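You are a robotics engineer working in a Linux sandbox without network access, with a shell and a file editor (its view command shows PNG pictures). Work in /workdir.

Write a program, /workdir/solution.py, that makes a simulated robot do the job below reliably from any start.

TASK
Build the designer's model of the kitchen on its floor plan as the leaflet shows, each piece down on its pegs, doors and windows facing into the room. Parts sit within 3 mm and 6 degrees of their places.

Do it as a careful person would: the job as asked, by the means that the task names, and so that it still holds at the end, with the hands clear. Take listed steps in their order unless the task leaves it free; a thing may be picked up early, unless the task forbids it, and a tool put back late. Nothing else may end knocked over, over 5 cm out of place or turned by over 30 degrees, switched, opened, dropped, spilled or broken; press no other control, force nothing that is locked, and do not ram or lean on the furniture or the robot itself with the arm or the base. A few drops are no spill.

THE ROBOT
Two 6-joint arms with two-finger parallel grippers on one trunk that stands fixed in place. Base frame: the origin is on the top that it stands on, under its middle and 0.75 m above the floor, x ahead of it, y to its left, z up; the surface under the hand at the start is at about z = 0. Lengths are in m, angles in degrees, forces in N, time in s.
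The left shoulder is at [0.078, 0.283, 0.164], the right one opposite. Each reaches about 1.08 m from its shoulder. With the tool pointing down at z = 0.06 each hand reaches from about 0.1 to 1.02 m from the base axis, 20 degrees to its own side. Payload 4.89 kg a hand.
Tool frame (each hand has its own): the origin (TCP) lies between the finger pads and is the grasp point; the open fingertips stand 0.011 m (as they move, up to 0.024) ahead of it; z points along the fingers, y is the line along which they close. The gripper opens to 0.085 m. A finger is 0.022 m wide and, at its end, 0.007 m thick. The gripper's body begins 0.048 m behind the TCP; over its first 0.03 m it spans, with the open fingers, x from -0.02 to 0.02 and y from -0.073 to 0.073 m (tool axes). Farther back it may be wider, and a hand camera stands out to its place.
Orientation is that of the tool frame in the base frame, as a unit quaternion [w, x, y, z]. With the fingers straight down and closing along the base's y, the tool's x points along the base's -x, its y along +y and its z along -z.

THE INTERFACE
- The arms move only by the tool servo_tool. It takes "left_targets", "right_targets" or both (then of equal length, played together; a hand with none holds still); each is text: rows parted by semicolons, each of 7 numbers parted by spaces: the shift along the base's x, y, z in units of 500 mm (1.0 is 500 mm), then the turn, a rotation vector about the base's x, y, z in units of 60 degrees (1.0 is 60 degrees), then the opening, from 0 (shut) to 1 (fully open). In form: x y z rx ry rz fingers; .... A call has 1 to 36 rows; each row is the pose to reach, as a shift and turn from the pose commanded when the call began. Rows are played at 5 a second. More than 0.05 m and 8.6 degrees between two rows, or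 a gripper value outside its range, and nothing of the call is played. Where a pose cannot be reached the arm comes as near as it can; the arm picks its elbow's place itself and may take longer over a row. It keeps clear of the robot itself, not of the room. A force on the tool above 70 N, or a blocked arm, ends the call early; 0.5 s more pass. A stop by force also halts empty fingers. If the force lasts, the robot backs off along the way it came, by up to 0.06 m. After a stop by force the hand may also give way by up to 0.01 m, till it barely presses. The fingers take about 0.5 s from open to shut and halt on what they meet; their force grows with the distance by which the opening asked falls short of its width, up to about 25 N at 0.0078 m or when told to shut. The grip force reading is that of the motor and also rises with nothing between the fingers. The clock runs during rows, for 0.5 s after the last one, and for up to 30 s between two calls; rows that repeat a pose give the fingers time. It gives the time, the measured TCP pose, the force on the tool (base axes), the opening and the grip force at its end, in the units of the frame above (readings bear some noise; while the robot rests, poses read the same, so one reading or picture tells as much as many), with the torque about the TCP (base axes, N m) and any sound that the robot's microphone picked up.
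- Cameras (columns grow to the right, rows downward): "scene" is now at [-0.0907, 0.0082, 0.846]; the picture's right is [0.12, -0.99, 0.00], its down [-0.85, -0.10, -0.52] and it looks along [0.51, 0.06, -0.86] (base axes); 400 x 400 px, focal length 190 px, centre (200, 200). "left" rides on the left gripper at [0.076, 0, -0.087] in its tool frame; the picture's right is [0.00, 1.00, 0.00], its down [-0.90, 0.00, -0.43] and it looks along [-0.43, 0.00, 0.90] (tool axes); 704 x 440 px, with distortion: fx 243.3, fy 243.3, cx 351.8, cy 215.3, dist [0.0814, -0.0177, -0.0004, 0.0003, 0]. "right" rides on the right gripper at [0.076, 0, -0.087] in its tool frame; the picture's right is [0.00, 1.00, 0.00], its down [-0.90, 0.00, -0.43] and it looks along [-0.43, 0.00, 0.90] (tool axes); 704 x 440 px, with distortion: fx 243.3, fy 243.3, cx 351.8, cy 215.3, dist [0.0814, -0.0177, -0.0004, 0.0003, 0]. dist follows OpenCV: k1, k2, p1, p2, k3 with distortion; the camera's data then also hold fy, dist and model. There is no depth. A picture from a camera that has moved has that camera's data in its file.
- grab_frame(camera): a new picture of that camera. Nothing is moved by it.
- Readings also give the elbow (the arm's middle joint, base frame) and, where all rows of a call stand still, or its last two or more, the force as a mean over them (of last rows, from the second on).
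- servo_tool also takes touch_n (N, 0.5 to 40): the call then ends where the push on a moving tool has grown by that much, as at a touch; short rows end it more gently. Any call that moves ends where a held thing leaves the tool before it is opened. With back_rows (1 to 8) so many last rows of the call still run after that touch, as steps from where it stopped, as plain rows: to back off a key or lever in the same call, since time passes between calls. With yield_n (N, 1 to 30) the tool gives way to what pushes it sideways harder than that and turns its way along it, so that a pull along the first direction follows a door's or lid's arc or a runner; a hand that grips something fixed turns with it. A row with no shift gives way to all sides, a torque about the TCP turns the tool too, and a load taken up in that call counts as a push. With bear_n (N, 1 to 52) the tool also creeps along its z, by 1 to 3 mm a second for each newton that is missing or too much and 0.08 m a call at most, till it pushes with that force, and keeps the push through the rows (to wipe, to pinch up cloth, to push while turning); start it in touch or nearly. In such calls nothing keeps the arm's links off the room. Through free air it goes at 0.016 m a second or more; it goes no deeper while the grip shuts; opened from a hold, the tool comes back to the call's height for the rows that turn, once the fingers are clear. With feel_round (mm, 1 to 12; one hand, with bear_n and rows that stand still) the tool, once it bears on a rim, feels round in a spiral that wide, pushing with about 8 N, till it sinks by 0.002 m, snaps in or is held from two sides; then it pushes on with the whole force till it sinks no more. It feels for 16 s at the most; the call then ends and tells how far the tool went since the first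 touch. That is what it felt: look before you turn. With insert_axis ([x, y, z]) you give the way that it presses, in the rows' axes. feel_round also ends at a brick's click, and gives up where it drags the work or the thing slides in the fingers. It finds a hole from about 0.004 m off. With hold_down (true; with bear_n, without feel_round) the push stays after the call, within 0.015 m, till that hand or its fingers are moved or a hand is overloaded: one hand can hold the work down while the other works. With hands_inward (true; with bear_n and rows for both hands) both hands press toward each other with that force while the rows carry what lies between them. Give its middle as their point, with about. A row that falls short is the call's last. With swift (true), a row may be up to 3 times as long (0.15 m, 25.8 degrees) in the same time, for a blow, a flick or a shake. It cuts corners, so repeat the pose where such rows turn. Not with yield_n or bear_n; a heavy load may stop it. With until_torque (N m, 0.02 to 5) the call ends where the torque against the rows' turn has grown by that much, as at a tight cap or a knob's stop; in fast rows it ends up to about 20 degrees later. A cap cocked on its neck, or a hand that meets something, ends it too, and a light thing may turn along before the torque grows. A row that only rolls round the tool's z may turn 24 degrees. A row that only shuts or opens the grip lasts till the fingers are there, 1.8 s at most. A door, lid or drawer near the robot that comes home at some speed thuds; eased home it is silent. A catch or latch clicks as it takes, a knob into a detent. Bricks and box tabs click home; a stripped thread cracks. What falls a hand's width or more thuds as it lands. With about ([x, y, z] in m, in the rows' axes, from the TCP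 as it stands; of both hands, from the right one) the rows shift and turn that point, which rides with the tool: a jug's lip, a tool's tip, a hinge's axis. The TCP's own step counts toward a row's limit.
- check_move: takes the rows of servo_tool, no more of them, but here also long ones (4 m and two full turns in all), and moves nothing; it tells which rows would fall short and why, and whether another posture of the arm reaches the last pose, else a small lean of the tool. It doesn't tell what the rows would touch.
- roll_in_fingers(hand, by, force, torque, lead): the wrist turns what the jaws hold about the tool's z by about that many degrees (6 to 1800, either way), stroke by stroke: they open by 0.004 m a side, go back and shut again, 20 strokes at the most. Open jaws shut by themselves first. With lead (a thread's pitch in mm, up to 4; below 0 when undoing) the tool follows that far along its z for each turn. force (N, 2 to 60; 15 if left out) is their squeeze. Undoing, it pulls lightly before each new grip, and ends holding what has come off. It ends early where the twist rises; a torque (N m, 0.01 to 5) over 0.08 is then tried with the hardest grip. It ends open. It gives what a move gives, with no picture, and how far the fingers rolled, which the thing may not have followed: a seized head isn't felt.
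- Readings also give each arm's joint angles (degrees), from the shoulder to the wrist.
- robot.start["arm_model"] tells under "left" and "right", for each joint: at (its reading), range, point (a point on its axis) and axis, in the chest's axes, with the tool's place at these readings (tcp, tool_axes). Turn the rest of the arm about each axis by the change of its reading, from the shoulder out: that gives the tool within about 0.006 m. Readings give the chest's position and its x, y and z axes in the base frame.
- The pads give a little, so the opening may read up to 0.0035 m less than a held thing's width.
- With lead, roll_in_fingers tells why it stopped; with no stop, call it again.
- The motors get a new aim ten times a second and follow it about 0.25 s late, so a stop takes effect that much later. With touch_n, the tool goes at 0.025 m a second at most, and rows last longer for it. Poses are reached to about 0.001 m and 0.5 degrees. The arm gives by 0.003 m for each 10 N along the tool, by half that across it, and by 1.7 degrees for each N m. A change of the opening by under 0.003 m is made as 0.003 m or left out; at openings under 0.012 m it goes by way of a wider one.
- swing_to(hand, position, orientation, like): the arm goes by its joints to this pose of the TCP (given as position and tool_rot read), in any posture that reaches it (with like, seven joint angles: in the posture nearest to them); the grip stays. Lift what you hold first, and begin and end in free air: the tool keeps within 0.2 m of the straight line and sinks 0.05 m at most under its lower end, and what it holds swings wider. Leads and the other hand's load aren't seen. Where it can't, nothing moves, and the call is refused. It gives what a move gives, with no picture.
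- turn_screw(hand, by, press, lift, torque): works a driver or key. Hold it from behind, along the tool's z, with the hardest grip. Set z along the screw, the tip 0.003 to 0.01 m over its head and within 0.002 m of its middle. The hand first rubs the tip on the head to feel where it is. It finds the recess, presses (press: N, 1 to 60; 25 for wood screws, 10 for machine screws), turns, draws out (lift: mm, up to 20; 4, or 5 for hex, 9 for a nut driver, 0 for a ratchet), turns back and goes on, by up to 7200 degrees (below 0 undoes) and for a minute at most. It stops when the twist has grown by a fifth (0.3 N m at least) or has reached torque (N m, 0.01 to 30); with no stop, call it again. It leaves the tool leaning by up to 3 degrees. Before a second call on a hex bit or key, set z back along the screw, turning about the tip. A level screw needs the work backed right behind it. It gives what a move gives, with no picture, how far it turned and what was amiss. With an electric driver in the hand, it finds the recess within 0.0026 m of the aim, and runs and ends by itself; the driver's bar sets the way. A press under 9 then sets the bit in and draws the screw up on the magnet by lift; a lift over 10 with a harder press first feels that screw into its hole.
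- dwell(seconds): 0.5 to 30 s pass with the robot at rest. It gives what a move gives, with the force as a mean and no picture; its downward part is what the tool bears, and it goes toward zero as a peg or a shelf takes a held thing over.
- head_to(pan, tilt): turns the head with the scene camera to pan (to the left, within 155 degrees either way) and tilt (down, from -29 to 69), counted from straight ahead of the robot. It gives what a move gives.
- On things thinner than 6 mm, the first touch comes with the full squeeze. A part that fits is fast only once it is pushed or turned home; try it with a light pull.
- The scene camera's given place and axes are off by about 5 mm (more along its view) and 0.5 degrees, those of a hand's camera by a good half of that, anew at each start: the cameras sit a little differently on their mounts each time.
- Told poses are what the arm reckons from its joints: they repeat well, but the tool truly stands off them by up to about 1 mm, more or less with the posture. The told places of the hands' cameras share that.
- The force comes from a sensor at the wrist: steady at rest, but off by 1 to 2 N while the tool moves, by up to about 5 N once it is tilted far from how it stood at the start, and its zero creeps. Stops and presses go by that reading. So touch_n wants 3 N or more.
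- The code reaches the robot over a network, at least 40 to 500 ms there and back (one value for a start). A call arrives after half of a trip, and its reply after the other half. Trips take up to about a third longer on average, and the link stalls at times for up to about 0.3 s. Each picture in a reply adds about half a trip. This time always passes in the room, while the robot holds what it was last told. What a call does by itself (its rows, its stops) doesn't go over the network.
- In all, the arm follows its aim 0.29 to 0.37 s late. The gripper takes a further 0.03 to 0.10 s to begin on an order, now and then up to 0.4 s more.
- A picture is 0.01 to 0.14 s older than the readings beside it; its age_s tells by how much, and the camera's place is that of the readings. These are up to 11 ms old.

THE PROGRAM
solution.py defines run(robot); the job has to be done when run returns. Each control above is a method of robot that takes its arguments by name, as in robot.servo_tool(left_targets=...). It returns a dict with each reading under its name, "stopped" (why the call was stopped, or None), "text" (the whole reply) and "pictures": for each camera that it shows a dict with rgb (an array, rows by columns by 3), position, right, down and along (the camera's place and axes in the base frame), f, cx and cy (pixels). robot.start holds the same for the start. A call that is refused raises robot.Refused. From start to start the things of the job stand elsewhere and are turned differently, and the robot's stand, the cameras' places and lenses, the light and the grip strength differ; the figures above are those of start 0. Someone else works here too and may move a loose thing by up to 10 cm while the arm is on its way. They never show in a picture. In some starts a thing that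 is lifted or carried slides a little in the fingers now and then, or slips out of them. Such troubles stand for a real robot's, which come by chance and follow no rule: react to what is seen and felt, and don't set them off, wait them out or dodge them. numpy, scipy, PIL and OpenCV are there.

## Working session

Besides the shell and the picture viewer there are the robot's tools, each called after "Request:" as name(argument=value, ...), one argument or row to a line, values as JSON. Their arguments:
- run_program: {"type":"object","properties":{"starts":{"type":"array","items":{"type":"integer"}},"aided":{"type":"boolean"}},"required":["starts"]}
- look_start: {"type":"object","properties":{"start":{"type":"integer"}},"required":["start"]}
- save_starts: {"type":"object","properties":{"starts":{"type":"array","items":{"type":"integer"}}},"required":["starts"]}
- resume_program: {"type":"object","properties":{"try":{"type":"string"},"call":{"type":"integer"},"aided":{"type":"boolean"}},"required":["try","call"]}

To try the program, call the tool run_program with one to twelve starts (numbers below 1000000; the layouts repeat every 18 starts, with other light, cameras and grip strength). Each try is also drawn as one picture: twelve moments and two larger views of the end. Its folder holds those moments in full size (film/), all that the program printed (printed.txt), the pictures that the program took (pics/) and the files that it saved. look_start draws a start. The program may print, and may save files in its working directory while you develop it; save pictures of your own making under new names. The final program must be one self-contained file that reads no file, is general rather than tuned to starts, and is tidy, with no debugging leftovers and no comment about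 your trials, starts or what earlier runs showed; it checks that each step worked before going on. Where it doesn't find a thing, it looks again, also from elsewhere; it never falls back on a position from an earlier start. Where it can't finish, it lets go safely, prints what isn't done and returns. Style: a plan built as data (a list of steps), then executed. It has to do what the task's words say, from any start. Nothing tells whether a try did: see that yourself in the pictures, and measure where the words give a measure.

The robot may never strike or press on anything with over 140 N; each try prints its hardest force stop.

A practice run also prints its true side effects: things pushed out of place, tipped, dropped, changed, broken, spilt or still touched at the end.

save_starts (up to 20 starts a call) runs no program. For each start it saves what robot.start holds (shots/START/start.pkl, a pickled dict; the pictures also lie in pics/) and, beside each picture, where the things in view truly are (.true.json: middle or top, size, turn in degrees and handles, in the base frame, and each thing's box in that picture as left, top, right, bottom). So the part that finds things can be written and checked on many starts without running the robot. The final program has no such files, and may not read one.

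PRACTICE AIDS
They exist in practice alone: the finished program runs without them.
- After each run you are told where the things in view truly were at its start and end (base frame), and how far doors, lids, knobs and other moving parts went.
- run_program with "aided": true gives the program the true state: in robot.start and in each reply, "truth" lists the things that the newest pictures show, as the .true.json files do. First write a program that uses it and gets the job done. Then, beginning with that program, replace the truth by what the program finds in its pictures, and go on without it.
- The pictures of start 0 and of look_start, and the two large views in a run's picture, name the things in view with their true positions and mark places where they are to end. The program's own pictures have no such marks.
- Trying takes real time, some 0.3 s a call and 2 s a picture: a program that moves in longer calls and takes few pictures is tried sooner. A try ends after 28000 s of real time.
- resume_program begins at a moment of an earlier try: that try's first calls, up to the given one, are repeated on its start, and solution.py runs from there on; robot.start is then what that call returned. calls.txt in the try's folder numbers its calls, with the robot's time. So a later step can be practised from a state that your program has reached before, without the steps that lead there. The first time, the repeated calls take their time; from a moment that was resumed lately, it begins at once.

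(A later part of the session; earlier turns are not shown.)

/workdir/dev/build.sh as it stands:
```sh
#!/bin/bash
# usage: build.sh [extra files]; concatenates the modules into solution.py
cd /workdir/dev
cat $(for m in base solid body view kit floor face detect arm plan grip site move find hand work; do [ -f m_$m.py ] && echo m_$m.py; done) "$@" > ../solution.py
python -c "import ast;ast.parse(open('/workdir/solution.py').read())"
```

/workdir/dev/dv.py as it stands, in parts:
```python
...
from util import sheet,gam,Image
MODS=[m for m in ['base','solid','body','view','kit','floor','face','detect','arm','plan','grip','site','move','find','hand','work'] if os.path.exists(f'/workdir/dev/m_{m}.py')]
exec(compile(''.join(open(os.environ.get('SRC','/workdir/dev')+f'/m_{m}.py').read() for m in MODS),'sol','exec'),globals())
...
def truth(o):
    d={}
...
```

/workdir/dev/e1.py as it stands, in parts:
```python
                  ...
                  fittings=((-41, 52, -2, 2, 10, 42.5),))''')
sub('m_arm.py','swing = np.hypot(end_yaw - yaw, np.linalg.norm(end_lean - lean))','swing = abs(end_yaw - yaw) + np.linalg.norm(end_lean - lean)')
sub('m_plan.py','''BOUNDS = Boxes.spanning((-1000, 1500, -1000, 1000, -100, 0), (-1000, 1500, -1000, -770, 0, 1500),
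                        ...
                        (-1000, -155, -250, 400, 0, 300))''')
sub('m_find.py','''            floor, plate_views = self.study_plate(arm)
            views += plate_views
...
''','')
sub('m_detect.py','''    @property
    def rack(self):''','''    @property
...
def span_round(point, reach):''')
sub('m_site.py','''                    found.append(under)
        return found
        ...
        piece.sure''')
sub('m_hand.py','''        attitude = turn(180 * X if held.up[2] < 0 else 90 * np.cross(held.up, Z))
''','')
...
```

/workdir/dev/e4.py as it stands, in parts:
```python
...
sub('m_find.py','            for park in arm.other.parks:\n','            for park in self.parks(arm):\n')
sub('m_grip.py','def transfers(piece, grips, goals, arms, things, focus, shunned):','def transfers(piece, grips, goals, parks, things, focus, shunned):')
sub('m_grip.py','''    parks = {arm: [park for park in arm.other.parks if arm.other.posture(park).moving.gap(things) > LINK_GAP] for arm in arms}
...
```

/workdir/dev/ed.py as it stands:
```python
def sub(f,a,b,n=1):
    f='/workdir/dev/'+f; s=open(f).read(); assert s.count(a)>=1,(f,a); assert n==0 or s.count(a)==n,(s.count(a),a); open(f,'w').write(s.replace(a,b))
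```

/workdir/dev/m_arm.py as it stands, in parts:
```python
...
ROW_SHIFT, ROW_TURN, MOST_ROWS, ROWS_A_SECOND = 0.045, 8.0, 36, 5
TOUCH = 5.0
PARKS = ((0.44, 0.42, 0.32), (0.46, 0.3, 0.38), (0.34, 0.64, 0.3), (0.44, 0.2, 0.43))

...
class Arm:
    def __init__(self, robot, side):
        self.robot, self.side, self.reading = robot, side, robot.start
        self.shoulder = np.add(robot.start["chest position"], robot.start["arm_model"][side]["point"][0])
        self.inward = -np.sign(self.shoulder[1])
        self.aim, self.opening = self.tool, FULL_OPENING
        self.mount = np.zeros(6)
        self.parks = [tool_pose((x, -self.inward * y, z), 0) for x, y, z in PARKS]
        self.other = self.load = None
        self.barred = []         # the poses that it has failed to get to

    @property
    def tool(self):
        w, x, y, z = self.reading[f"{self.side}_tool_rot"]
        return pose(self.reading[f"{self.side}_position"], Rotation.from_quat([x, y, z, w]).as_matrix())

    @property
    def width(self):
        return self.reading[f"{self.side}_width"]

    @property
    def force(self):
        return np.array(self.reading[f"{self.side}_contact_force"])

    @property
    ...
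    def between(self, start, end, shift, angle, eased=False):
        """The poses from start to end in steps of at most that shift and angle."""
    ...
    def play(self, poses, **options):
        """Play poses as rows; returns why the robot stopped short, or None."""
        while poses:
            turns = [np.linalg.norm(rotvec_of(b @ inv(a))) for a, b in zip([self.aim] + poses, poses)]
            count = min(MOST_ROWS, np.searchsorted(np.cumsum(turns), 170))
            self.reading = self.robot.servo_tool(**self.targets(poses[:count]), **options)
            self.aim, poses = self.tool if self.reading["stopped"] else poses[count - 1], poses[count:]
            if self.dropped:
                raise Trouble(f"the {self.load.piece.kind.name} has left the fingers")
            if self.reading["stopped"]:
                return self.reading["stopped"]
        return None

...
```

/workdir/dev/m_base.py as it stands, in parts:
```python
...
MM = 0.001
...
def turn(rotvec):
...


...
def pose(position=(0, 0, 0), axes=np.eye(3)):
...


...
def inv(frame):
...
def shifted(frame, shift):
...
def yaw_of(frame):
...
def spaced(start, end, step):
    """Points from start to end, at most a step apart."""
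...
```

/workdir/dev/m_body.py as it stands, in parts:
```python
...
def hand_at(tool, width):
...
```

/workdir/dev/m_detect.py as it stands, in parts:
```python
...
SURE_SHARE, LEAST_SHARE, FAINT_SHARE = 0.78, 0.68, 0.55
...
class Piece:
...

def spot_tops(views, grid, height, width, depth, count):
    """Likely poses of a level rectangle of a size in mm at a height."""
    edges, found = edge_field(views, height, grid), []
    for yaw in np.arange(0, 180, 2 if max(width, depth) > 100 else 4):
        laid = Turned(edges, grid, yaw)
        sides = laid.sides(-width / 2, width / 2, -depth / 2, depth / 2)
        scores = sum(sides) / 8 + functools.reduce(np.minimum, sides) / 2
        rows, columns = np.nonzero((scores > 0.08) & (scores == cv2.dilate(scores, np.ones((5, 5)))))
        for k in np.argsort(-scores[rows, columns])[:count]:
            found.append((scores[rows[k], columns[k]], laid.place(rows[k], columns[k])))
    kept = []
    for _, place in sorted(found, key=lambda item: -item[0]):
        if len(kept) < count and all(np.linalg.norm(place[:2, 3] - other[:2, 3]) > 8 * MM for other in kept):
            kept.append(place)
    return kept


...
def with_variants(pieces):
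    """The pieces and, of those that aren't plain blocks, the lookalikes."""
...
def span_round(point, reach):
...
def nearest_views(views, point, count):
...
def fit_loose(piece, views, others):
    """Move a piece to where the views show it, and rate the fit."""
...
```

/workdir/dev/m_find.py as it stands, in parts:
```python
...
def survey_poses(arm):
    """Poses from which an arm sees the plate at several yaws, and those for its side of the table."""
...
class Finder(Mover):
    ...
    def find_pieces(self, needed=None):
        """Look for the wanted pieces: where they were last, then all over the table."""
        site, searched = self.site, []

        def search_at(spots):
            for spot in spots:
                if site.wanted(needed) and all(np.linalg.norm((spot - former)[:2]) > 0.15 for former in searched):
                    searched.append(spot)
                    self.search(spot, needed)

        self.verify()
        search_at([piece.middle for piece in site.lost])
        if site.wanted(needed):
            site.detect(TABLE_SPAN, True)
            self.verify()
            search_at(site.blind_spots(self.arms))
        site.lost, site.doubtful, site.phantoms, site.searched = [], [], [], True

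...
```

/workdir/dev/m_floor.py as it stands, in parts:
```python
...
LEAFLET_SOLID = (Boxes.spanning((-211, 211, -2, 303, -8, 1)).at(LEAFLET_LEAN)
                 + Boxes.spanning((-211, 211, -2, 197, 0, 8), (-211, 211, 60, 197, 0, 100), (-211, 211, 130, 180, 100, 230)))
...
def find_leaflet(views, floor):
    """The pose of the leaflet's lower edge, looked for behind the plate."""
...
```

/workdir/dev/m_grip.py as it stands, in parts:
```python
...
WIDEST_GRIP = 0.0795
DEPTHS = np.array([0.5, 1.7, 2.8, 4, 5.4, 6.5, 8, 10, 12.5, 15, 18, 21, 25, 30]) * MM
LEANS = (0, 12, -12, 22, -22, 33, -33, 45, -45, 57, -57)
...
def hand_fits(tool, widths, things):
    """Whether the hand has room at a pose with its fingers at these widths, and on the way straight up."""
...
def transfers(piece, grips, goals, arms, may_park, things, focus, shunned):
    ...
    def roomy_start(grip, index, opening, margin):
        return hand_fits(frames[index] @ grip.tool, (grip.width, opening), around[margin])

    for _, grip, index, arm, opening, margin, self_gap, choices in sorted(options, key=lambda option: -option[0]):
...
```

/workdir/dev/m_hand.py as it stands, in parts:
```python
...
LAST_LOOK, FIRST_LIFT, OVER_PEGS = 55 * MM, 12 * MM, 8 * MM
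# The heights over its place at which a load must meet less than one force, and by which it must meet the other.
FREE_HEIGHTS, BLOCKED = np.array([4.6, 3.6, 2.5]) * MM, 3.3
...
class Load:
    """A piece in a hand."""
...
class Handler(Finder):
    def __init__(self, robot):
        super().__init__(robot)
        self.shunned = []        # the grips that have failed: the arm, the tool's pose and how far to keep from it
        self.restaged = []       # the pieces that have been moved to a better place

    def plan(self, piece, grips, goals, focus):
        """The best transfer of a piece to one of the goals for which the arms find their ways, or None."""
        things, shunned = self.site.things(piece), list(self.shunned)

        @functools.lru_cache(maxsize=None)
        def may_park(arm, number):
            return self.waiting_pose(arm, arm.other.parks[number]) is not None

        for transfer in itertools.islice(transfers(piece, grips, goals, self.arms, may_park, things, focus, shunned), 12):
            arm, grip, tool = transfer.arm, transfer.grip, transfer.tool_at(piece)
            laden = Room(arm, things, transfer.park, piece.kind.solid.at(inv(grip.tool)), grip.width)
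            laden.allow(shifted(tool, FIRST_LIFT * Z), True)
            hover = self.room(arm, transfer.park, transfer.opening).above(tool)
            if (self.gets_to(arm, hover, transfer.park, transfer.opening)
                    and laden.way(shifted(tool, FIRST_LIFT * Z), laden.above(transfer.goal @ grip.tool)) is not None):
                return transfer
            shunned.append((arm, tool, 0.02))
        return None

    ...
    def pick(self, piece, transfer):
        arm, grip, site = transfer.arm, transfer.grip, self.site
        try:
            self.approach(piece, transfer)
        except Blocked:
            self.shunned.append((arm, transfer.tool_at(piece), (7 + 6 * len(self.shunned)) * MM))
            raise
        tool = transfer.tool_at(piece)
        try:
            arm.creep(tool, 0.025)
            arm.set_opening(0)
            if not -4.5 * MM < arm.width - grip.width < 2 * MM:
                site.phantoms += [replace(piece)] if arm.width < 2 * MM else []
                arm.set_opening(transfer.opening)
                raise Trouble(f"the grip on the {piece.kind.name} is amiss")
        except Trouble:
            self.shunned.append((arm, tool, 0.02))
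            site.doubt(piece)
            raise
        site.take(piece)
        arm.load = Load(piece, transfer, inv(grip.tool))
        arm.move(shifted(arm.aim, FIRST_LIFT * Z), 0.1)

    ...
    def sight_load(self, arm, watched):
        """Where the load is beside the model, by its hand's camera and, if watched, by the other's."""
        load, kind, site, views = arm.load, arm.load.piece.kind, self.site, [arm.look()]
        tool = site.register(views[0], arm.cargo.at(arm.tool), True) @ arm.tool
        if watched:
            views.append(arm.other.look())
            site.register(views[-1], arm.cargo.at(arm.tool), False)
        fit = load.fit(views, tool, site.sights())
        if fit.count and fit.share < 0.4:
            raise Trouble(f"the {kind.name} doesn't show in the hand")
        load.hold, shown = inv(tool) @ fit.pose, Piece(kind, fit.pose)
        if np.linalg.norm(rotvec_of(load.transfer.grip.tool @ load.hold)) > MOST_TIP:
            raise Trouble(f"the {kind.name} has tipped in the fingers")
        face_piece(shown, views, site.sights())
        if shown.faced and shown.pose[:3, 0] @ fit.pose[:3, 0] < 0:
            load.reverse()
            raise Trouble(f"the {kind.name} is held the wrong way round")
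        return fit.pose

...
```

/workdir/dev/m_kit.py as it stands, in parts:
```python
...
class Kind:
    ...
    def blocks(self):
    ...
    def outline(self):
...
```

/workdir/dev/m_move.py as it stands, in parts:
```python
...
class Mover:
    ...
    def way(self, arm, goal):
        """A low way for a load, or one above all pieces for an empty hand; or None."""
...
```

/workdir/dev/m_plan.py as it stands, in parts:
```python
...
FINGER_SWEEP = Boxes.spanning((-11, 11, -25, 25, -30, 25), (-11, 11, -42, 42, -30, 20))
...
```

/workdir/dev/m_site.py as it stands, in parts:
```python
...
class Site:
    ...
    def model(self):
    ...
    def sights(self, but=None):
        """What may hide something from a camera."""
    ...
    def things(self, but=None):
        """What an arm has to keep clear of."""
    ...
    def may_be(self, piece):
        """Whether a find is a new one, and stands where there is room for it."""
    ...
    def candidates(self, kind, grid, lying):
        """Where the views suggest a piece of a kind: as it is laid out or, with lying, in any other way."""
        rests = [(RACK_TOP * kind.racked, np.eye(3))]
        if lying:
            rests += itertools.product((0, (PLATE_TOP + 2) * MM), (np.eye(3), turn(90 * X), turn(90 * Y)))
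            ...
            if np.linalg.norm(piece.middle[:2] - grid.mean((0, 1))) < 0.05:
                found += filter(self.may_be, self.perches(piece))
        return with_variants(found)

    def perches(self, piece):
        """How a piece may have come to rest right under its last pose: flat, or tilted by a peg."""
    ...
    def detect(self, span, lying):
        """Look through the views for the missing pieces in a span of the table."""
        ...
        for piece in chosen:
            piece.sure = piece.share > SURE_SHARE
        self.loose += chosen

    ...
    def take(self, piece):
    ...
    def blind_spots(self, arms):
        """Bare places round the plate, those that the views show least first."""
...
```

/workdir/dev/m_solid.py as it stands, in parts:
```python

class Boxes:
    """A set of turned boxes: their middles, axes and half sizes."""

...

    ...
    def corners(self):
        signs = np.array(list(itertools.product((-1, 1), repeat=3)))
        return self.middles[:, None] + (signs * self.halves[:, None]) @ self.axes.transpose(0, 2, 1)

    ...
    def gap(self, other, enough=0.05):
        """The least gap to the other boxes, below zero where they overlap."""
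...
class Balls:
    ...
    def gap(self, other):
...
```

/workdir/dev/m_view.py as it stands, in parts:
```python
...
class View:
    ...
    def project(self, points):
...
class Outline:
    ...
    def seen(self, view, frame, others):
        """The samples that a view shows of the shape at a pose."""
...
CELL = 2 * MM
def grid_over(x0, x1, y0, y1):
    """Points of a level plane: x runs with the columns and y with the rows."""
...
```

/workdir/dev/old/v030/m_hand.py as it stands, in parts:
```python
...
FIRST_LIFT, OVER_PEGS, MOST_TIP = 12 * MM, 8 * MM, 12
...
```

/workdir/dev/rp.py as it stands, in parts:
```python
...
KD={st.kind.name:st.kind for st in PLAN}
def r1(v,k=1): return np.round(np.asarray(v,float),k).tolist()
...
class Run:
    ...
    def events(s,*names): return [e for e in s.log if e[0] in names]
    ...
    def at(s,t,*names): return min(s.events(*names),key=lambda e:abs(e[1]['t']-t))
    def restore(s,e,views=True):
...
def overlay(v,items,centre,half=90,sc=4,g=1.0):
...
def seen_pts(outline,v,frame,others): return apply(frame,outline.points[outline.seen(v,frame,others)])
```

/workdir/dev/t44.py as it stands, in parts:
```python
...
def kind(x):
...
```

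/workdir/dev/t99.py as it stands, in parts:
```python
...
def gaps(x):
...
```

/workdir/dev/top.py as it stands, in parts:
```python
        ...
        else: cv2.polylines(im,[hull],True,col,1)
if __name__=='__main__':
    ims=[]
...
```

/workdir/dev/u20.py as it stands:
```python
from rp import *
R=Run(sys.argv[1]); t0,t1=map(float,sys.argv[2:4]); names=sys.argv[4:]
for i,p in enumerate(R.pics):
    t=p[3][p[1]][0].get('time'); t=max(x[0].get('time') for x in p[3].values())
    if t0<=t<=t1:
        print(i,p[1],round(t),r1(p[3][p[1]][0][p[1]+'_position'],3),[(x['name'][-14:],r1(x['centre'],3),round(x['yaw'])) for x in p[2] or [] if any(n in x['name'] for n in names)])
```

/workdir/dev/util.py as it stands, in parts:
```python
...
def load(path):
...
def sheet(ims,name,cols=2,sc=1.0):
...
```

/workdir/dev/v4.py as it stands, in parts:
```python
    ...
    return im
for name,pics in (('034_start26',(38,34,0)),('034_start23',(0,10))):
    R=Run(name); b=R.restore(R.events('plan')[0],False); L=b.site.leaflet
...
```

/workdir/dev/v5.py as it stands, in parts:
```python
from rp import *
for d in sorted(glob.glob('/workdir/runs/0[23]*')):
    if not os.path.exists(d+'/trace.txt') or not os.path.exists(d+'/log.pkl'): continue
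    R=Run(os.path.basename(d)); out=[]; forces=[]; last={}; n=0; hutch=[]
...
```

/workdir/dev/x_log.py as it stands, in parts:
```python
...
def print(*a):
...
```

```bash
cd /workdir; export OMP_NUM_THREADS=1 OPENBLAS_NUM_THREADS=1; python -c "
import cv2;print(cv2.__version__, cv2.createLineSegmentDetector())"; cat > dev/m_lean.py <<'E'


# ----------------------------------------------------------------------------
# Finding a piece that leans any way at all, by trying very many poses
# ----------------------------------------------------------------------------

SLANTS, SLANT_COST = 36, 1.3
CORNERS = np.array(list(itertools.product((-1, 1), repeat=3)), np.float32)
EDGES = np.array([(i, i | bit) for bit in (4, 2, 1) for i in range(8) if not i & bit])
ALONG_EDGES = np.array([(1 - part) * np.eye(8)[i] + part * np.eye(8)[k] for i, k in EDGES for part in (0.15, 0.5, 0.85)], np.float32)


def line_distances(view):
    """For each slant, how far each pixel is from a straight edge that runs about that way."""
    drawn = np.ones((SLANTS, *view.free.shape), np.uint8)
    for channel in view.rgb[..., 0], view.rgb[..., 2]:
        lines = cv2.createLineSegmentDetector(quant=1.0).detect(channel.astype(np.uint8))[0]
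        for start, end in np.reshape([] if lines is None else lines, (-1, 2, 2)):
            if np.linalg.norm(end - start) > 8:
                cv2.line(drawn[slant_of(end - start)], start.round().astype(int), end.round().astype(int), 0)
    distances = np.array([cv2.distanceTransform(image, cv2.DIST_L2, 3) for image in drawn])
    return functools.reduce(np.minimum, (np.hypot(np.roll(distances, k, 0), SLANT_COST * k) for k in range(-4, 5)))


def slant_of(ways):
    return np.rint(np.arctan2(ways[..., 1], ways[..., 0]) * (SLANTS / np.pi)).astype(int) % SLANTS


def rate_boxes(boxes, views, distances, blur):
    """How much of each box's edges the views show within a blur, in pixels."""
    corners, hits, count = boxes.corners(), 0, 20
    for view, distance in zip(views, distances):
        pixels = view.project(corners).astype(np.float32)
        eye = ((view.eye - boxes.middles)[:, None] @ boxes.axes)[:, 0]
        sides = np.sign(eye) * (np.abs(eye) > boxes.halves)
        facing = (sides[:, None] * CORNERS[EDGES].mean(1) > 0).any(2).repeat(3, axis=1)
        slants = slant_of(pixels[:, EDGES[:, 1]] - pixels[:, EDGES[:, 0]]).repeat(3, axis=1)
        columns, rows = np.clip(ALONG_EDGES @ pixels + 0.5, 0, np.subtract(view.free.shape[::-1], 1)).astype(int).transpose(2, 0, 1)
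        shown = facing & view.free[rows, columns]
        hits += (shown * np.maximum(1 - distance[slants, rows, columns] / blur, 0)).sum(1)
        count += shown.sum(1)
    return hits / count


def leaning_guesses(kind, views, grid, things, count=8):
    """Where a piece of a kind may be, resting in any way on the table and on things."""
    chance, distances, spots = np.random.default_rng(0), [line_distances(view) for view in views], grid.reshape(-1, 2)
    levels = np.zeros(len(spots))
    for level in np.arange(0.004, 0.2, 0.008):
        levels[things.distances(np.c_[spots, np.full(len(spots), level)]).min(0) < 2 * MM] = level
    levels = levels.reshape(grid.shape[:2])

    def boxes_of(middles, axes):
        return Boxes(middles, axes, np.tile(kind.half, (len(middles), 1)))

    best = Boxes()
    for _ in range(BATCHES):
        boxes = boxes_of(np.c_[chance.choice(spots, 20000), np.zeros(20000)], Rotation.random(20000, chance).as_matrix())
        points = ALONG_EDGES @ boxes.corners()
        columns, rows = np.clip((points[..., :2] - spots[0]) / CELL, 0, np.subtract(levels.shape[::-1], 1)).astype(int).transpose(2, 0, 1)
        boxes.middles[:, 2] = (levels[rows, columns] - points[..., 2]).max(1)
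        best += boxes[np.argsort(-rate_boxes(boxes, views, distances, 12))[:100]]
    for blur, kept in ROUNDS:
        changes = chance.normal(size=(16 * len(best), 6)) * blur * 0.3
        changes[::16] = 0
        boxes = best[np.arange(len(changes)) // 16]
        boxes = boxes_of(boxes.middles + changes[:, :3] * MM, boxes.axes @ turn(changes[:, 3:] * 0.06 / np.sqrt(kind.half @ kind.half - kind.half ** 2)))
        rates = rate_boxes(boxes, views, distances, blur).reshape(-1, 16)
        best = boxes[(16 * np.arange(len(rates)) + rates.argmax(1))[np.argsort(-rates.max(1))[:kept]]]
    found = []
    for middle, axes in zip(best.middles, best.axes):
        if len(found) < count and all(np.linalg.norm(middle - other[:3, 3]) > 5 * MM for other in found):
            found.append(pose(middle, axes))
    return [frame @ pose(-kind.middle) for frame in found]
BATCHES = 15
ROUNDS = ((12, 1200), (10, 900), (8, 600), (7, 400), (6, 300), (5, 200), (4, 200), (3.5, 200), (3, 200))
E
sed -i "s/'face','detect','arm'/'face','detect','lean','arm'/" dev/dv.py; sed -i 's/face detect arm/face detect lean arm/' dev/build.sh
cat > dev/v6.py <<'E'
from rp import *
import dv
CASES=[('034_start26',272,'fridge',(32,33)),('034_start26',332,'fridge',(32,33,37,38)),('034_start26',332,'fridge',(34,35,36,38))]
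def case(name,t,kn,pics,spot=None,show=False,reach=0.12):
    R=Run(name); b=R.restore(R.at(t,'detect'),False); site=b.site; kind=KD[kn]; views=[R.view(i) for i in pics]
    lost=[p for p in site.lost if p.kind is kind]; spot=lost[0].middle if spot is None else spot
    tt=[x for i in pics for x in R.truth(i) or [] if x['name'].endswith(kn)]; tr=min(tt,key=lambda x:np.linalg.norm(x['centre']-spot))['centre'] if tt else spot
    t0=time.time(); G=leaning_guesses(kind,views,grid_over(*span_round(spot,reach)),site.things()); t1=time.time()-t0
    out=[]
    for g in G:
        p=Piece(kind,g,level=False,tumbled=True)
        for _ in range(2): fit_loose(p,views,site.sights())
        out.append(p)
    print(name,kn,pics,'%.1fs'%t1,' '.join('%.2f%s/%.0f'%(p.share,'' if site.may_be(p) else 'x',np.linalg.norm(p.middle-tr)/MM) for p in out),flush=True)
    if show:
        p=max(out,key=lambda p:p.share*site.may_be(p)); sheet([overlay(v,[(seen_pts(kind.outline,v,p.pose,site.sights()),(255,0,0))],np.array(tr),110,2) for v in views],'o.png',4,1.0)
if __name__=='__main__':
    for c in CASES: case(*c,show=True)
E
python dev/v6.py; python dev/u20.py 034_start20 2181 2420 crown | cut -c1-120
```

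```text
4.12.0 < cv2.LineSegmentDetector 0x7f84e5b58c10>
034_start26 fridge (32, 33) 6.4s 0.93/3 0.73/123 0.69/132 0.56x/93 0.59/109 0.62x/135 0.65/119 0.53/75
034_start26 fridge (32, 33, 37, 38) 13.6s 0.95/3 0.54/123 0.49/155 0.48/162 0.52x/141 0.51/71 0.46/144 0.48/148
034_start26 fridge (34, 35, 36, 38) 15.3s 0.92/4 0.75/7 0.64/8 0.59x/8 0.93/4 0.69x/33 0.57x/13 0.63x/33
252 right 2194 [0.436, -0.048, 0.214] [(' crown molding', [0.557, -0.05, 0.101], 88)]
253 right 2202 [0.433, -0.029, 0.214] [(' crown molding', [0.557, -0.05, 0.101], 88)]
254 right 2207 [0.443, -0.029, 0.214] [(' crown molding', [0.557, -0.05, 0.101], 88)]
255 right 2211 [0.462, -0.212, 0.22] [(' crown molding', [0.557, -0.05, 0.101], 88)]
256 right 2214 [0.316, -0.129, 0.22] [(' crown molding', [0.557, -0.05, 0.101], 88)]
257 right 2222 [0.392, -0.164, 0.209] [(' crown molding', [0.557, -0.05, 0.101], 88)]
258 left 2232 [0.638, 0.415, 0.21] [(' crown molding', [0.557, -0.05, 0.101], 88)]
259 left 2237 [0.523, 0.34, 0.218] [(' crown molding', [0.557, -0.05, 0.101], 88)]
260 left 2241 [0.628, 0.427, 0.229] [(' crown molding', [0.557, -0.05, 0.101], 88)]
261 left 2249 [0.698, 0.487, 0.204] [(' crown molding', [0.557, -0.05, 0.101], 88)]
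262 left 2267 [0.528, 0.27, 0.212] [(' crown molding', [0.557, -0.05, 0.101], 88)]
263 left 2271 [0.292, 0.262, 0.215] [(' crown molding', [0.557, -0.05, 0.101], 88)]
264 left 2278 [0.551, 0.486, 0.204] [(' crown molding', [0.557, -0.05, 0.101], 88)]
265 right 2290 [0.608, 0.329, 0.204] [(' crown molding', [0.557, -0.05, 0.101], 88)]
266 right 2309 [0.438, -0.034, 0.229] [(' crown molding', [0.557, -0.05, 0.101], 88)]
267 right 2315 [0.387, 0.1, 0.208] [(' crown molding', [0.557, -0.05, 0.101], 88)]
268 left 2347 [0.221, 0.071, 0.213] [(' crown molding', [0.557, -0.05, 0.101], 88)]
269 left 2352 [0.456, 0.014, 0.217] [(' crown molding', [0.557, -0.05, 0.101], 88)]
270 left 2362 [0.385, 0.101, 0.214] [(' crown molding', [0.557, -0.05, 0.101], 88)]
271 right 2375 [0.25, -0.118, 0.188] [(' crown molding', [0.557, -0.05, 0.101], 88)]
272 right 2382 [0.25, 0.053, 0.188] [(' crown molding', [0.557, -0.05, 0.101], 88)]
273 right 2390 [0.347, -0.07, 0.203] [(' crown molding', [0.557, -0.05, 0.101], 88)]
274 left 2402 [0.486, -0.122, 0.203] [(' crown molding', [0.557, -0.05, 0.101], 88)]
```

```bash
cd /workdir; export OMP_NUM_THREADS=1 OPENBLAS_NUM_THREADS=1; cat > dev/v7.py <<'E'
from v6 import *
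C=[('034_start20',2315,'crown molding',(266,267)),('034_start20',2315,'pantry',(266,267)),('034_start20',2402,'crown molding',(266,267,273,274)),('034_start20',2402,'pantry',(266,267,273,274))]
for d in sorted(glob.glob('/workdir/runs/0[23]*')):
    if not os.path.exists(d+'/trace.txt') or not os.path.exists(d+'/log.pkl'): continue
    T=[l for l in open(d+'/trace.txt') if 'has left the fingers' in l]
    if not T: continue
    R=Run(os.path.basename(d))
    for l in T:
        t=float(l.split()[0]); E=[e for e in R.events('detect') if e[1]['t']>t]
        if E: C.append((os.path.basename(d),E[0][1]['t'],l.split('the ')[1].split(' has')[0],tuple(E[0][1]['views'][-4:])))
for c in C[int(sys.argv[1])::2]:
    try: case(*c)
    except Exception as e: print(c,repr(e))
E
(python dev/v7.py 0 > /tmp/a.txt & python dev/v7.py 1 > /tmp/b.txt; wait); cat /tmp/a.txt /tmp/b.txt | cut -c1-130
```

```text
034_start20 crown molding (266, 267) 12.0s 0.47/205 0.30/205 0.59/207 0.54/205 0.53/204 0.51/207 0.33/201 0.48/206
034_start20 crown molding (266, 267, 273, 274) 18.2s 0.91x/1 0.52x/224 0.38/205 0.39/204 0.22/205 0.51/221 0.52/221 0.43/205
027_start18 crown molding (104, 105) 11.1s 0.95/1 0.76/8 0.83/6 0.55x/97 0.95/1 0.83/6 0.72/9 0.46/132
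027_start22 island top (158, 159) 11.9s 0.83/1 0.00/90 0.00/93 0.00/93 0.00/91 0.00/93 0.00/98 0.00/98
033_start25 pantry (90, 91) 11.1s 0.89/4 0.89/4 0.76/6 0.60x/193 0.72/202 0.65/198 0.68/202 0.64x/135
033_start29 island top (166, 167) 11.5s 0.86/146 0.74/147 0.70/201 0.83/154 0.69/140 0.76/149 0.53/128 0.00x/143
033_start31 pantry (88, 89) 10.8s 0.94/4 0.94/4 0.52/156 0.00x/154 0.56/149 0.49/94 0.53x/105 0.42/120
033_start31 island base (131, 132) 11.6s 0.94/4 0.70/14 0.51/15 0.65/8 0.55/24 0.49/22 0.94/4 0.67x/78
033_start40 fridge (31, 32) 10.9s 0.94/3 0.61/12 0.94/3 0.65/13 0.48/161 0.63/17 0.61/42 0.72/5
034_start20 pantry (86, 87) 11.2s 0.91/3 0.67/146 0.65/151 0.57x/134 0.63/199 0.45x/152 0.68/171 0.91/3
034_start20 pantry (266, 267) 12.0s 0.64/159 0.67/152 0.65/157 0.55/159 0.63/152 0.58/156 0.66/150 0.51/169
034_start20 pantry (266, 267, 273, 274) 20.0s 0.72/3 0.48/159 0.47/160 0.54/147 0.54/159 0.50/151 0.45/161 0.44/148
027_start22 balustrade (143, 144) 11.6s 0.59x/145 0.60/112 0.34x/140 0.40x/133 0.36/133 0.49/110 0.38/165 0.34/43
030_start13 fridge (37, 38) 12.1s 0.00x/246 0.68/11 0.80x/239 0.42x/233 0.33x/232 0.51x/224 0.60x/193 0.74/23
033_start29 island base (120, 121) 11.3s 0.63/23 0.95/4 0.59/18 0.96/4 0.48/109 0.68/17 0.57/8 0.73/18
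033_start31 fridge (32, 33) 11.7s 0.90/3 0.62/8 0.32x/127 0.63/7 0.58x/108 0.52/34 0.63x/104 0.53x/123
033_start31 crown molding (106, 107) 11.4s 0.68/124 0.63/2 0.70/119 0.70/126 0.68x/121 0.69/125 0.69x/123 0.69/117
033_start31 sink counter (195, 196) 10.8s 0.83/7 0.38x/79 0.58/126 0.29/136 0.67/4 0.58x/90 0.27/88 0.32/78
034_start20 drawer chest (32, 33) 10.1s 0.88/3 0.88/3 0.75/1 0.54/5 0.64/11 0.88/3 0.64/5 0.69/6
034_start26 fridge (32, 33) 10.4s 0.93/3 0.73/123 0.69/132 0.56x/93 0.59/109 0.62x/135 0.65/119 0.53/75
```

```bash
cd /workdir/dev; cat > m_lean.py <<'E'


# ----------------------------------------------------------------------------
# Finding a piece that leans any way at all, by trying very many poses
# ----------------------------------------------------------------------------

SLANTS, SLANT_COST = 36, 1.3
EDGES = np.array([(i, i | bit) for bit in (4, 2, 1) for i in range(8) if not i & bit])
ON_EDGES = np.array([(1 - part) * np.eye(8)[i] + part * np.eye(8)[k] for i, k in EDGES for part in (0.15, 0.5, 0.85)], np.float32)
BATCHES, BATCH, OFFSPRING = 16, 20000, 16
# For each round of the search: the blur in pixels, and how many poses are kept.
ROUNDS = ((12, 1200), (10, 900), (8, 600), (7, 400), (6, 300), (5, 200), (4, 200), (3.5, 200), (3, 200))


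def slant_of(ways):
    return np.rint(np.arctan2(ways[..., 1], ways[..., 0]) * (SLANTS / np.pi)).astype(int) % SLANTS


def cells_at(places, shape):
    """The rows and columns of an array's cells that are nearest to some places."""
    return tuple(np.clip(places[..., 1 - axis] + 0.5, 0, shape[axis] - 1).astype(int) for axis in (0, 1))


def line_distances(view, known):
    """For each slant, how far each pixel is from a straight edge that runs about that way and isn't a known outline's."""
    unknown, drawn = np.ones(view.free.shape, np.uint8), np.ones((SLANTS, *view.free.shape), np.uint8)
    unknown[cells_at(view.project(known.points[known.seen(view, pose(), Boxes())]), unknown.shape)] = 0
    unknown = cv2.distanceTransform(unknown, cv2.DIST_L2, 3) > 3
    for channel in view.rgb[..., 0], view.rgb[..., 2]:
        lines = cv2.createLineSegmentDetector(quant=1.0).detect(channel.astype(np.uint8))[0]
        for start, end in np.reshape([] if lines is None else lines, (-1, 2, 2)):
            cells = cells_at(spaced(start, end, 1), unknown.shape)
            if len(cells[0]) > 9 and unknown[cells].mean() > 0.3:
                drawn[slant_of(end - start)][cells] = 0
    distances = np.array([cv2.distanceTransform(image, cv2.DIST_L2, 3) for image in drawn])
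    return functools.reduce(np.minimum, (np.hypot(np.roll(distances, k, 0), SLANT_COST * k) for k in range(-4, 5)))


def rate_boxes(boxes, views, distances, blur):
    """How much of each box's edges the views show within a blur."""
    corners, hits, count = boxes.corners(), 0, 20
    for view, distance in zip(views, distances):
        pixels = view.project(corners).astype(np.float32)
        eye = ((view.eye - boxes.middles)[:, None] @ boxes.axes)[:, 0]
        sides = np.sign(eye) * (np.abs(eye) > boxes.halves)
        facing = (sides[:, None] * CORNERS[EDGES].mean(1) > 0).any(2).repeat(3, axis=1)
        slants = slant_of(pixels[:, EDGES[:, 1]] - pixels[:, EDGES[:, 0]]).repeat(3, axis=1)
        rows, columns = cells_at(ON_EDGES @ pixels, view.free.shape)
        shown = facing & view.free[rows, columns]
        hits += (shown * np.maximum(1 - distance[slants, rows, columns] / blur, 0)).sum(1)
        count += shown.sum(1)
    return hits / count


def leaning_guesses(kind, views, grid, things, known, count=6):
    """Where a piece of a kind may be, resting in any way on the table and on things."""
    chance, distances = np.random.default_rng(len(views)), [line_distances(view, known) for view in views]
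    spots, levels, best = np.dstack([grid, 0 * grid[..., 0]]).reshape(-1, 3), np.zeros(grid.shape[:2]), Boxes()
    for level in np.arange(0.004, 0.2, 0.008):
        levels.flat[things.distances(spots + level * Z).min(0) < 2 * MM] = level
    for _ in range(BATCHES):
        boxes = Boxes(chance.choice(spots, BATCH), Rotation.random(BATCH, chance).as_matrix(), [kind.half] * BATCH)
        points = ON_EDGES @ boxes.corners()
        boxes.middles[:, 2] = (levels[cells_at((points - spots[0]) / CELL, levels.shape)] - points[..., 2]).max(1)
        best += boxes[np.argsort(-rate_boxes(boxes, views, distances, ROUNDS[0][0]))[:100]]
    spread = np.r_[[0.3 * MM] * 3, 0.018 / np.sqrt(kind.half @ kind.half - kind.half ** 2)]
    for blur, kept in ROUNDS:
        boxes = best[np.arange(len(best)).repeat(OFFSPRING)]
        changes = chance.normal(0, blur * spread, (len(boxes), 6))
        changes[::OFFSPRING] = 0
        boxes = Boxes(boxes.middles + changes[:, :3], boxes.axes @ turn(changes[:, 3:]), boxes.halves)
        rates = rate_boxes(boxes, views, distances, blur).reshape(-1, OFFSPRING)
        best = boxes[(OFFSPRING * np.arange(len(rates)) + rates.argmax(1))[np.argsort(-rates.max(1))[:kept]]]
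    return [place @ pose(-kind.middle) for place in distinct(map(pose, best.middles, best.axes), 5 * MM, count)]
E
python - <<'E'
from ed import sub
sub('m_solid.py','''class Boxes:''','''CORNERS = np.array(list(itertools.product((-1, 1), repeat=3)))


class Boxes:''')
sub('m_solid.py','''        signs = np.array(list(itertools.product((-1, 1), repeat=3)))
        return self.middles[:, None] + (signs * self''','''        return self.middles[:, None] + (CORNERS * self''')
sub('m_detect.py','''    kept = []
    for _, place in sorted(found, key=lambda item: -item[0]):
        if len(kept) < count and all(np.linalg.norm(place[:2, 3] - other[:2, 3]) > 8 * MM for other in kept):
            kept.append(place)
    return kept
''','''    return distinct((place for _, place in sorted(found, key=lambda item: -item[0])), 8 * MM, count)
''')
sub('m_detect.py','''def spot_tops(''','''def distinct(places, gap, count):
    """The first few of some poses that lie more than a gap apart."""
    kept = []
    for place in places:
        if len(kept) < count and all(np.linalg.norm(place[:3, 3] - other[:3, 3]) > gap for other in kept):
            kept.append(place)
    return kept


def spot_tops(''')
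sub('m_site.py','''                found += filter(self.may_be, self.perches(piece))
        return with_variants(found)
''','''                found += filter(self.may_be, [*self.perches(piece), *self.leanings(piece)])
        return with_variants(found)

    def leanings(self, piece):
        """How a piece may have come to lean on something near its last place."""
        spot = piece.middle * [1, 1, 0] + 0.03 * Z
        views = nearest_views(self.views, spot, 4)
        if len(views) < 2:
            return []
        known = sum((other.kind.outline.at(other.pose) for other in self.loose), self.model.at(self.floor))
        frames = leaning_guesses(piece.kind, views, grid_over(*span_round(spot, 0.135)), self.things(), known)
        return [Piece(piece.kind, frame, level=False, tumbled=True) for frame in frames]
''')
E
cd ..; sed -i 's/grid_over(\*span_round(spot,reach)),site.things())/grid_over(*span_round(spot,reach)),site.things(),sum((o.kind.outline.at(o.pose) for o in site.loose),site.model.at(site.floor)))/; s/reach=0.12/reach=0.135/' dev/v6.py; export OMP_NUM_THREADS=1 OPENBLAS_NUM_THREADS=1; (python dev/v7.py 0 > /tmp/a.txt & python dev/v7.py 1 > /tmp/b.txt; wait); cat /tmp/a.txt /tmp/b.txt | cut -c1-130; cat dev/m_face.py
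```

```text
034_start20 crown molding (266, 267) 11.7s 0.00x/125 0.00x/132 0.00x/113 0.29x/104 0.71/209 0.58x/38
034_start20 crown molding (266, 267, 273, 274) 18.9s 0.92x/1 0.22/115 0.91x/1 0.17x/107 0.21/97 0.44x/116
027_start18 crown molding (104, 105) 11.6s 0.83/6 0.76/8 0.95/1 0.64/32 0.46/27 0.29/24
027_start22 island top (158, 159) 10.1s 0.83/1 0.00/92 0.00/99 0.00/91 0.73/5 0.00/92
033_start25 pantry (90, 91) 10.8s 0.89/4 0.52x/182 0.40x/199 0.67/5 0.72x/213 0.57/74
033_start29 island top (166, 167) 11.7s 0.69/201 0.00/212 0.72/202 0.00x/185 0.68x/202 0.00x/197
033_start31 pantry (88, 89) 11.4s 0.94/4 0.46/150 0.54/148 0.59/144 0.52/141 0.94/4
033_start31 island base (131, 132) 10.9s 0.94/4 0.61/13 0.59/4 0.66/8 0.63/5 0.58/18
033_start40 fridge (31, 32) 11.6s 0.64/9 0.94/3 0.68/138 0.62/119 0.57/14 0.54/14
034_start20 pantry (86, 87) 11.8s 0.91/3 0.91/3 0.70x/106 0.49x/169 0.67/155 0.51x/146
034_start20 pantry (266, 267) 8.9s 0.72/87 0.00/137 0.00x/127 0.79x/9 0.93/3 0.67/84
034_start20 pantry (266, 267, 273, 274) 17.7s 0.57x/124 0.70x/126 0.68/124 0.74/141 0.44x/127 0.64/123
027_start22 balustrade (143, 144) 11.4s 0.56/111 0.84/111 0.53/124 0.53/106 0.44x/129 0.00/167
030_start13 fridge (37, 38) 10.0s 0.90/2 0.00x/258 0.00x/250 0.00x/248 0.65/23 0.64/48
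033_start29 island base (120, 121) 10.8s 0.96/4 0.63/24 0.96/4 0.61/15 0.58/4 0.73/18
033_start31 fridge (32, 33) 11.3s 0.90/3 0.00x/152 0.66/7 0.00/137 0.60x/105 0.90/3
033_start31 crown molding (106, 107) 11.9s 0.63/2 0.73/108 0.67/4 0.84/0 0.32x/121 0.33x/142
033_start31 sink counter (195, 196) 12.7s 0.29/88 0.81/7 0.51/10 0.32/84 0.67/126 0.61/51
034_start20 drawer chest (32, 33) 11.8s 0.88/3 0.70/3 0.00/168 0.88/3 0.56/1 0.56/6
034_start26 fridge (32, 33) 12.4s 0.93/3 0.50/70 0.56/110 0.43x/67 0.59x/87 0.34/103


# ----------------------------------------------------------------------------
# Telling a piece's sides apart by its doors, pegs and holes
# ----------------------------------------------------------------------------

FACE_CELL = 0.5 * MM
DARK, TAN = np.array([-1.0, 0, 0]), np.array([1.0, 0, -1])


def band_passed(image, shown):
    """What is left of a face's picture without its shading."""
    weight = shown.astype(np.float32)
    for _ in range(2):
        blurred, total = (cv2.GaussianBlur(layer.astype(np.float32), (0, 0), 6) for layer in (image * weight, weight))
        image = (image - blurred / np.maximum(total, 1e-3)) * weight
    return image


class Face:
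    """One side of a kind of piece, with marks (x, y, width, height in mm about its middle) of a tint."""

    def __init__(self, kind, normal, marks=(), tint=DARK, lift=0.0):
        self.normal, self.tint = np.asarray(normal, float), tint
        up = Y if self.normal[2] else Z
        right = np.cross(up, self.normal)
        xs, ys = (np.arange(MM - abs(way @ kind.half), abs(way @ kind.half) - MM, FACE_CELL) for way in (right, up))
        self.middle = kind.middle + self.normal * (kind.half + lift)
        self.points = self.middle + xs[:, None] * right + ys[:, None, None] * up
        self.inset = np.minimum(abs(right @ kind.half) - np.abs(xs), abs(up @ kind.half) - np.abs(ys)[:, None])
        self.pattern = np.zeros(self.inset.shape, np.float32)
        for x, y, width, height in np.multiply(marks, MM):
            cover_x, cover_y = (np.clip((size / 2 - np.abs(cells - at)) / FACE_CELL + 0.5, 0, min(1, size / FACE_CELL))
                                for cells, at, size in ((xs, x, width), (ys, y, height)))
            self.pattern = np.maximum(self.pattern, np.outer(cover_y, cover_x))

    def picture(self, frame, view, others):
        """The face as a view shows it, in log colours; which cells show; the cells to a pixel along each axis."""
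        points = apply(frame, self.points)
        pixels = view.project(points)
        facing = unit(view.eye - points) @ frame[:3, :3] @ self.normal
        coarse = points[::4, ::4]
        hidden = others.grown(2.5 * MM).hide(view.eye, coarse.reshape(-1, 3)).reshape(coarse.shape[:2])
        shown = view.shows(pixels) & (facing > 0.15) & ~np.kron(hidden, np.ones((4, 4), bool))[:len(points), :points.shape[1]]
        if not shown.any():
            return np.zeros(points.shape), shown, None
        steps = np.stack([np.median(np.gradient(pixels, axis=axis)[shown], axis=0) for axis in (0, 1)], axis=1)
        grain = np.linalg.norm(np.linalg.pinv(steps), axis=1)
        shown &= self.inset > FACE_CELL * 1.5 * grain.max()
        return np.log(np.maximum(view.colours(pixels), 0) + 20), shown, grain

    def evidence(self, frame, view, others):
        """Above zero if the view shows the marks on the face, below if it shows that they aren't there."""
        colours, shown, grain = self.picture(frame, view, others)
        if shown.sum() < 100:
            return 0.0
        seen = band_passed(ndimage.gaussian_filter(colours @ self.tint, 0.5 * grain), shown)
        expected = band_passed(ndimage.gaussian_filter(self.pattern, grain), shown)
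        near = shown & ndimage.maximum_filter(np.abs(expected) > 0.3 * np.abs(expected).max(), 13)
        expected = (expected * near).astype(np.float32)
        agreement = cv2.matchTemplate(np.pad(seen, 3).astype(np.float32), expected, cv2.TM_CCORR).max()
        likeness = agreement / (np.linalg.norm(expected) * np.linalg.norm(seen[near]) + 1e-6)
        clearness = np.clip(np.linalg.norm(expected) / np.sqrt(grain.prod()) - 0.2, 0, 1.5)
        return (likeness - 0.47) * clearness * min(1, near.sum() / grain.prod() / 150)


@functools.lru_cache(maxsize=None)
def marked_faces(kind):
    """A kind's underside with its holes, its top if it has pegs, and its front if it has one."""
    faces = [Face(kind, -Z, [(-x, y, 4.5, 4.5) for x, y in kind.holes])]
    if kind.pegs:
        faces.append(Face(kind, Z, [(x, y, 4, 4) for x, y in kind.pegs], TAN, PEG * MM / 2))
    if kind.front:
        faces.append(Face(kind, kind.front, [(x, y - kind.size[2] / 2, *size) for x, y, *size in kind.marks]))
    return faces


def lookalikes(piece):
    """The poses that a piece may have, given only the room that it takes."""
    kind = piece.kind
    turns = [np.eye(3)] if len(kind.free_turns) > 1 else [np.eye(3), turn(180 * Z)]
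    if piece.tumbled:
        turns += [turn(180 * X) @ first for first in turns]
    return [piece.pose @ pose(kind.middle, axes) @ pose(-kind.middle) for axes in turns]


def telling_faces(piece):
    return marked_faces(piece.kind)[0 if piece.tumbled else -1:]


def face_piece(piece, views, others):
    """Give a piece the likeliest of its lookalike poses, and note whether the views leave a doubt."""
    kind, poses = piece.kind, lookalikes(piece)
    scores = np.zeros(len(poses))
    for view in nearest_views(views, piece.middle, 8) if len(poses) > 1 else ():
        fits = [fit_pose(kind.outline, [view], frame, (MM, MM, MM, 0.1, 0.1, 0.5), (2, 1.5), others) for frame in poses]
        if max(fit.share for fit in fits) > FAINT_SHARE:
            scores += [sum(face.evidence(fit.pose, view, others) for face in telling_faces(piece))
                       + 2 * fit.share * (kind.lopsided and bool(kind.parts)) for fit in fits]
    piece.pose = poses[scores.argmax()]
    piece.faced = len(poses) == 1 or np.diff(np.sort(scores))[-1] > 0.4
```

```bash
cd /workdir/dev; python - <<'E'
from ed import sub
sub('m_site.py',"piece.sure = piece.share > SURE_SHARE\n","piece.sure = piece.share > SURE_SHARE and not piece.tumbled\n")
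sub('m_grip.py','''        return hand_fits(frames[index] @ grip.tool, (grip.width, opening), around[margin])
''','''        tool, blocks = frames[index] @ grip.tool, kind.blocks.at(frames[index])
        return (hand_fits(tool, (grip.width, opening), around[margin])
                and all(hand_at(shifted(tool, rise * Z), opening).gap(blocks) > MM for rise in np.arange(0.005, 0.04, 0.005)))
''')
sub('m_grip.py',"6.5, 8, 10,","6.5, 8.3, 10,")
sub('m_arm.py','''        self.barred = []         # the poses that it has failed to get to
''','''        self.barred = []         # the poses that it has failed to get to
        self.top_pace = 1.0      # which falls once it has run into something
''')
sub('m_arm.py','''        for _ in range(2):
            poses = self.between(self.aim, end, pace * ROW_SHIFT, pace * ROW_TURN, eased=True)
            stopped = self.play(poses + [end], **options)
            if stopped:
''','''        pace = min(pace, self.top_pace)
        for _ in range(2):
            poses = self.between(self.aim, end, pace * ROW_SHIFT, pace * ROW_TURN, eased=True)
            stopped = self.play(poses + [end], **options)
            if stopped:
                self.top_pace = self.other.top_pace = self.top_pace if options else WARY_PACE
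''')
sub('m_arm.py',"TOUCH = 5.0\n","TOUCH, WARY_PACE = 5.0, 0.3\n")
sub('m_arm.py','''    @property
    def cargo(self):''','''    @property
    def squeeze(self):
        return self.reading[f"{self.side}_gripper_force"]

    @property
    def cargo(self):''')
sub('m_hand.py','''        self.restaged = []       # the pieces that have been moved to a better place
''','''        self.restaged = []       # the pieces that have been moved to a better place
        self.weak = False        # whether the grip is too weak to hold a wall by its end
''')
sub('m_hand.py','''        things, shunned = self.site.things(piece), list(self.shunned)
''','''        things, shunned = self.site.things(piece), list(self.shunned)
        grips = [grip for grip in grips if not self.weak or np.linalg.norm(grip.contact[:2]) < WEAK_LEVER]
''')
sub('m_hand.py','''        site.take(piece)
        arm.load = Load(''','''        self.weak |= arm.squeeze < FIRM_SQUEEZE
        site.take(piece)
        arm.load = Load(''')
sub('m_hand.py','''> MOST_TIP:
            raise Trouble''','''> MOST_TIP:
            self.weak |= kind.racked
            raise Trouble''')
sub('m_hand.py',"# The heights over its place","FIRM_SQUEEZE, WEAK_LEVER = 27.5, 62 * MM\n# The heights over its place")
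sub('m_find.py','''            search_at(site.blind_spots(self.arms))
''','''            spots = site.blind_spots(self.arms)
            search_at(sorted(spots, key=lambda spot: min((np.linalg.norm(spot - piece.middle) for piece in site.lost), default=0)))
''')
E
cd ..; export OMP_NUM_THREADS=1 OPENBLAS_NUM_THREADS=1; cat > dev/v8.py <<'E'
from rp import *
for d in sorted(glob.glob('/workdir/runs/03[034]*')):
    R=Run(os.path.basename(d)); F=[e[1]['arms'][e[2][0]]['reading'][e[2][0]+'_gripper_force'] for e in R.events('lifted')]
    if not F: continue
    b=R.restore(R.events('plan')[0],False); views=[R.view(i) for i in range(20)]; L=find_leaflet(views,b.site.floor); S=LEAFLET_SOLID.at(L)
    old=pose(b.site.leaflet.middles[1],b.site.leaflet.axes[1])@pose((0,-0.089,-0.004)); gaps=[]
    for a in b.arms:
        P=sum(survey_poses(a),[]); gaps.append(min(hand_at(t,0.085).gap(S) for p,q in zip(P,P[1:]) for t in a.between(p,q,0.02,8)))
        gaps.append(min((FINGER_SWEEP+hand_at(pose(),0.085)).at(p).gap(S) for p in a.parks))
    print(os.path.basename(d),'F',min(F),max(F),'leaflet',r1((inv(b.site.floor)@L)[:2,3]/MM,0),'moved',r1((inv(old)@L)[:2,3]/MM,1),r1(yaw_of(inv(old)@L)),'gaps',r1(np.array(gaps)/MM,0))
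for s in range(18):
    try: st=pickle.load(open(f'shots/{s}/start.pkl','rb')); print(s,r1(st['left_position'],2),r1(st['right_position'],2),end=' ')
    except Exception: pass
E
python dev/v8.py
```

```text
030_start10 F 31.2 32.3 leaflet [16.0, 166.0] moved [0.0, 0.0] 0.0 gaps [48.0, 50.0, 50.0, 50.0]
030_start13 F 33.0 34.4 leaflet [-2.0, 162.0] moved [0.0, 0.1] 0.0 gaps [45.0, 50.0, 50.0, 50.0]
030_start14 F 23.1 24.2 leaflet [7.0, 160.0] moved [-0.0, 0.0] 0.0 gaps [50.0, 50.0, 47.0, 50.0]
030_start15 F 43.5 45.3 leaflet [-29.0, 154.0] moved [-0.1, 0.0] 0.0 gaps [50.0, 50.0, 41.0, 50.0]
030_start16 F 33.2 34.4 leaflet [-8.0, 151.0] moved [-0.0, 0.0] -0.0 gaps [50.0, 50.0, 48.0, 50.0]
030_start24 F 35.1 36.1 leaflet [-5.0, 155.0] moved [-0.0, 0.0] -0.0 gaps [50.0, 50.0, 50.0, 50.0]
033_start25 F 42.9 44.1 leaflet [10.0, 153.0] moved [-0.0, 0.0] -0.0 gaps [50.0, 50.0, 48.0, 50.0]
033_start29 F 28.3 29.1 leaflet [-17.0, 157.0] moved [10.5, 0.1] 0.0 gaps [16.0, 50.0, 46.0, 50.0]
033_start30 F 20.2 21.0 leaflet [19.0, 175.0] moved [-0.0, 0.0] -0.0 gaps [50.0, 50.0, 47.0, 50.0]
033_start31 F 39.1 40.0 leaflet [-2.0, 163.0] moved [0.0, 0.0] -0.0 gaps [45.0, 50.0, 50.0, 50.0]
033_start35 F 32.0 33.4 leaflet [-5.0, 172.0] moved [-0.0, 0.1] -0.0 gaps [50.0, 50.0, 48.0, 50.0]
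033_start40 F 30.9 32.3 leaflet [11.0, 158.0] moved [0.0, 0.0] -0.0 gaps [50.0, 50.0, 47.0, 50.0]
034_start20 F 20.8 22.4 leaflet [6.0, 171.0] moved [-0.0, 0.0] -0.0 gaps [50.0, 50.0, 47.0, 50.0]
034_start23 F 42.7 44.4 leaflet [25.0, 158.0] moved [-0.0, -0.0] 0.0 gaps [46.0, 50.0, 50.0, 50.0]
034_start26 F 36.6 37.3 leaflet [-4.0, 151.0] moved [0.1, -0.0] -0.0 gaps [50.0, 50.0, 37.0, 50.0]
034_start27 F 23.3 24.4 leaflet [0.0, 183.0] moved [-0.0, 0.0] -0.0 gaps [50.0, 50.0, 47.0, 50.0]
0 [0.53, 0.35, 0.36] [0.55, -0.09, 0.34] 1 [0.46, 0.38, 0.27] [0.55, -0.1, 0.26] 2 [0.5, 0.59, 0.32] [0.48, 0.0, 0.34] 3 [0.55, 0.48, 0.29] [0.55, -0.09, 0.35] 4 [0.48, 0.42, 0.28] [0.55, -0.09, 0.26] 5 [0.57, 0.28, 0.36] [0.57, -0.22, 0.32] 6 [0.59, 0.3, 0.26] [0.53, -0.18, 0.34] 7 [0.51, 0.37, 0.3] [0.55, -0.12, 0.32] 8 [0.46, 0.32, 0.35] [0.56, -0.07, 0.33] 9 [0.56, 0.43, 0.34] [0.56, -0.07, 0.3] 10 [0.54, 0.26, 0.33] [0.52, -0.21, 0.35] 11 [0.64, 0.23, 0.26] [0.53, -0.19, 0.36] 12 [0.61, 0.4, 0.29] [0.55, -0.1, 0.31] 13 [0.5, 0.25, 0.35] [0.62, -0.27, 0.25] 14 [0.65, 0.48, 0.33] [0.55, -0.1, 0.28] 15 [0.56, 0.46, 0.36] [0.55, -0.11, 0.29] 16 [0.6, 0.41, 0.34] [0.61, -0.17, 0.3] 17 [0.55, 0.4, 0.31] [0.56, -0.04, 0.34] 
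```

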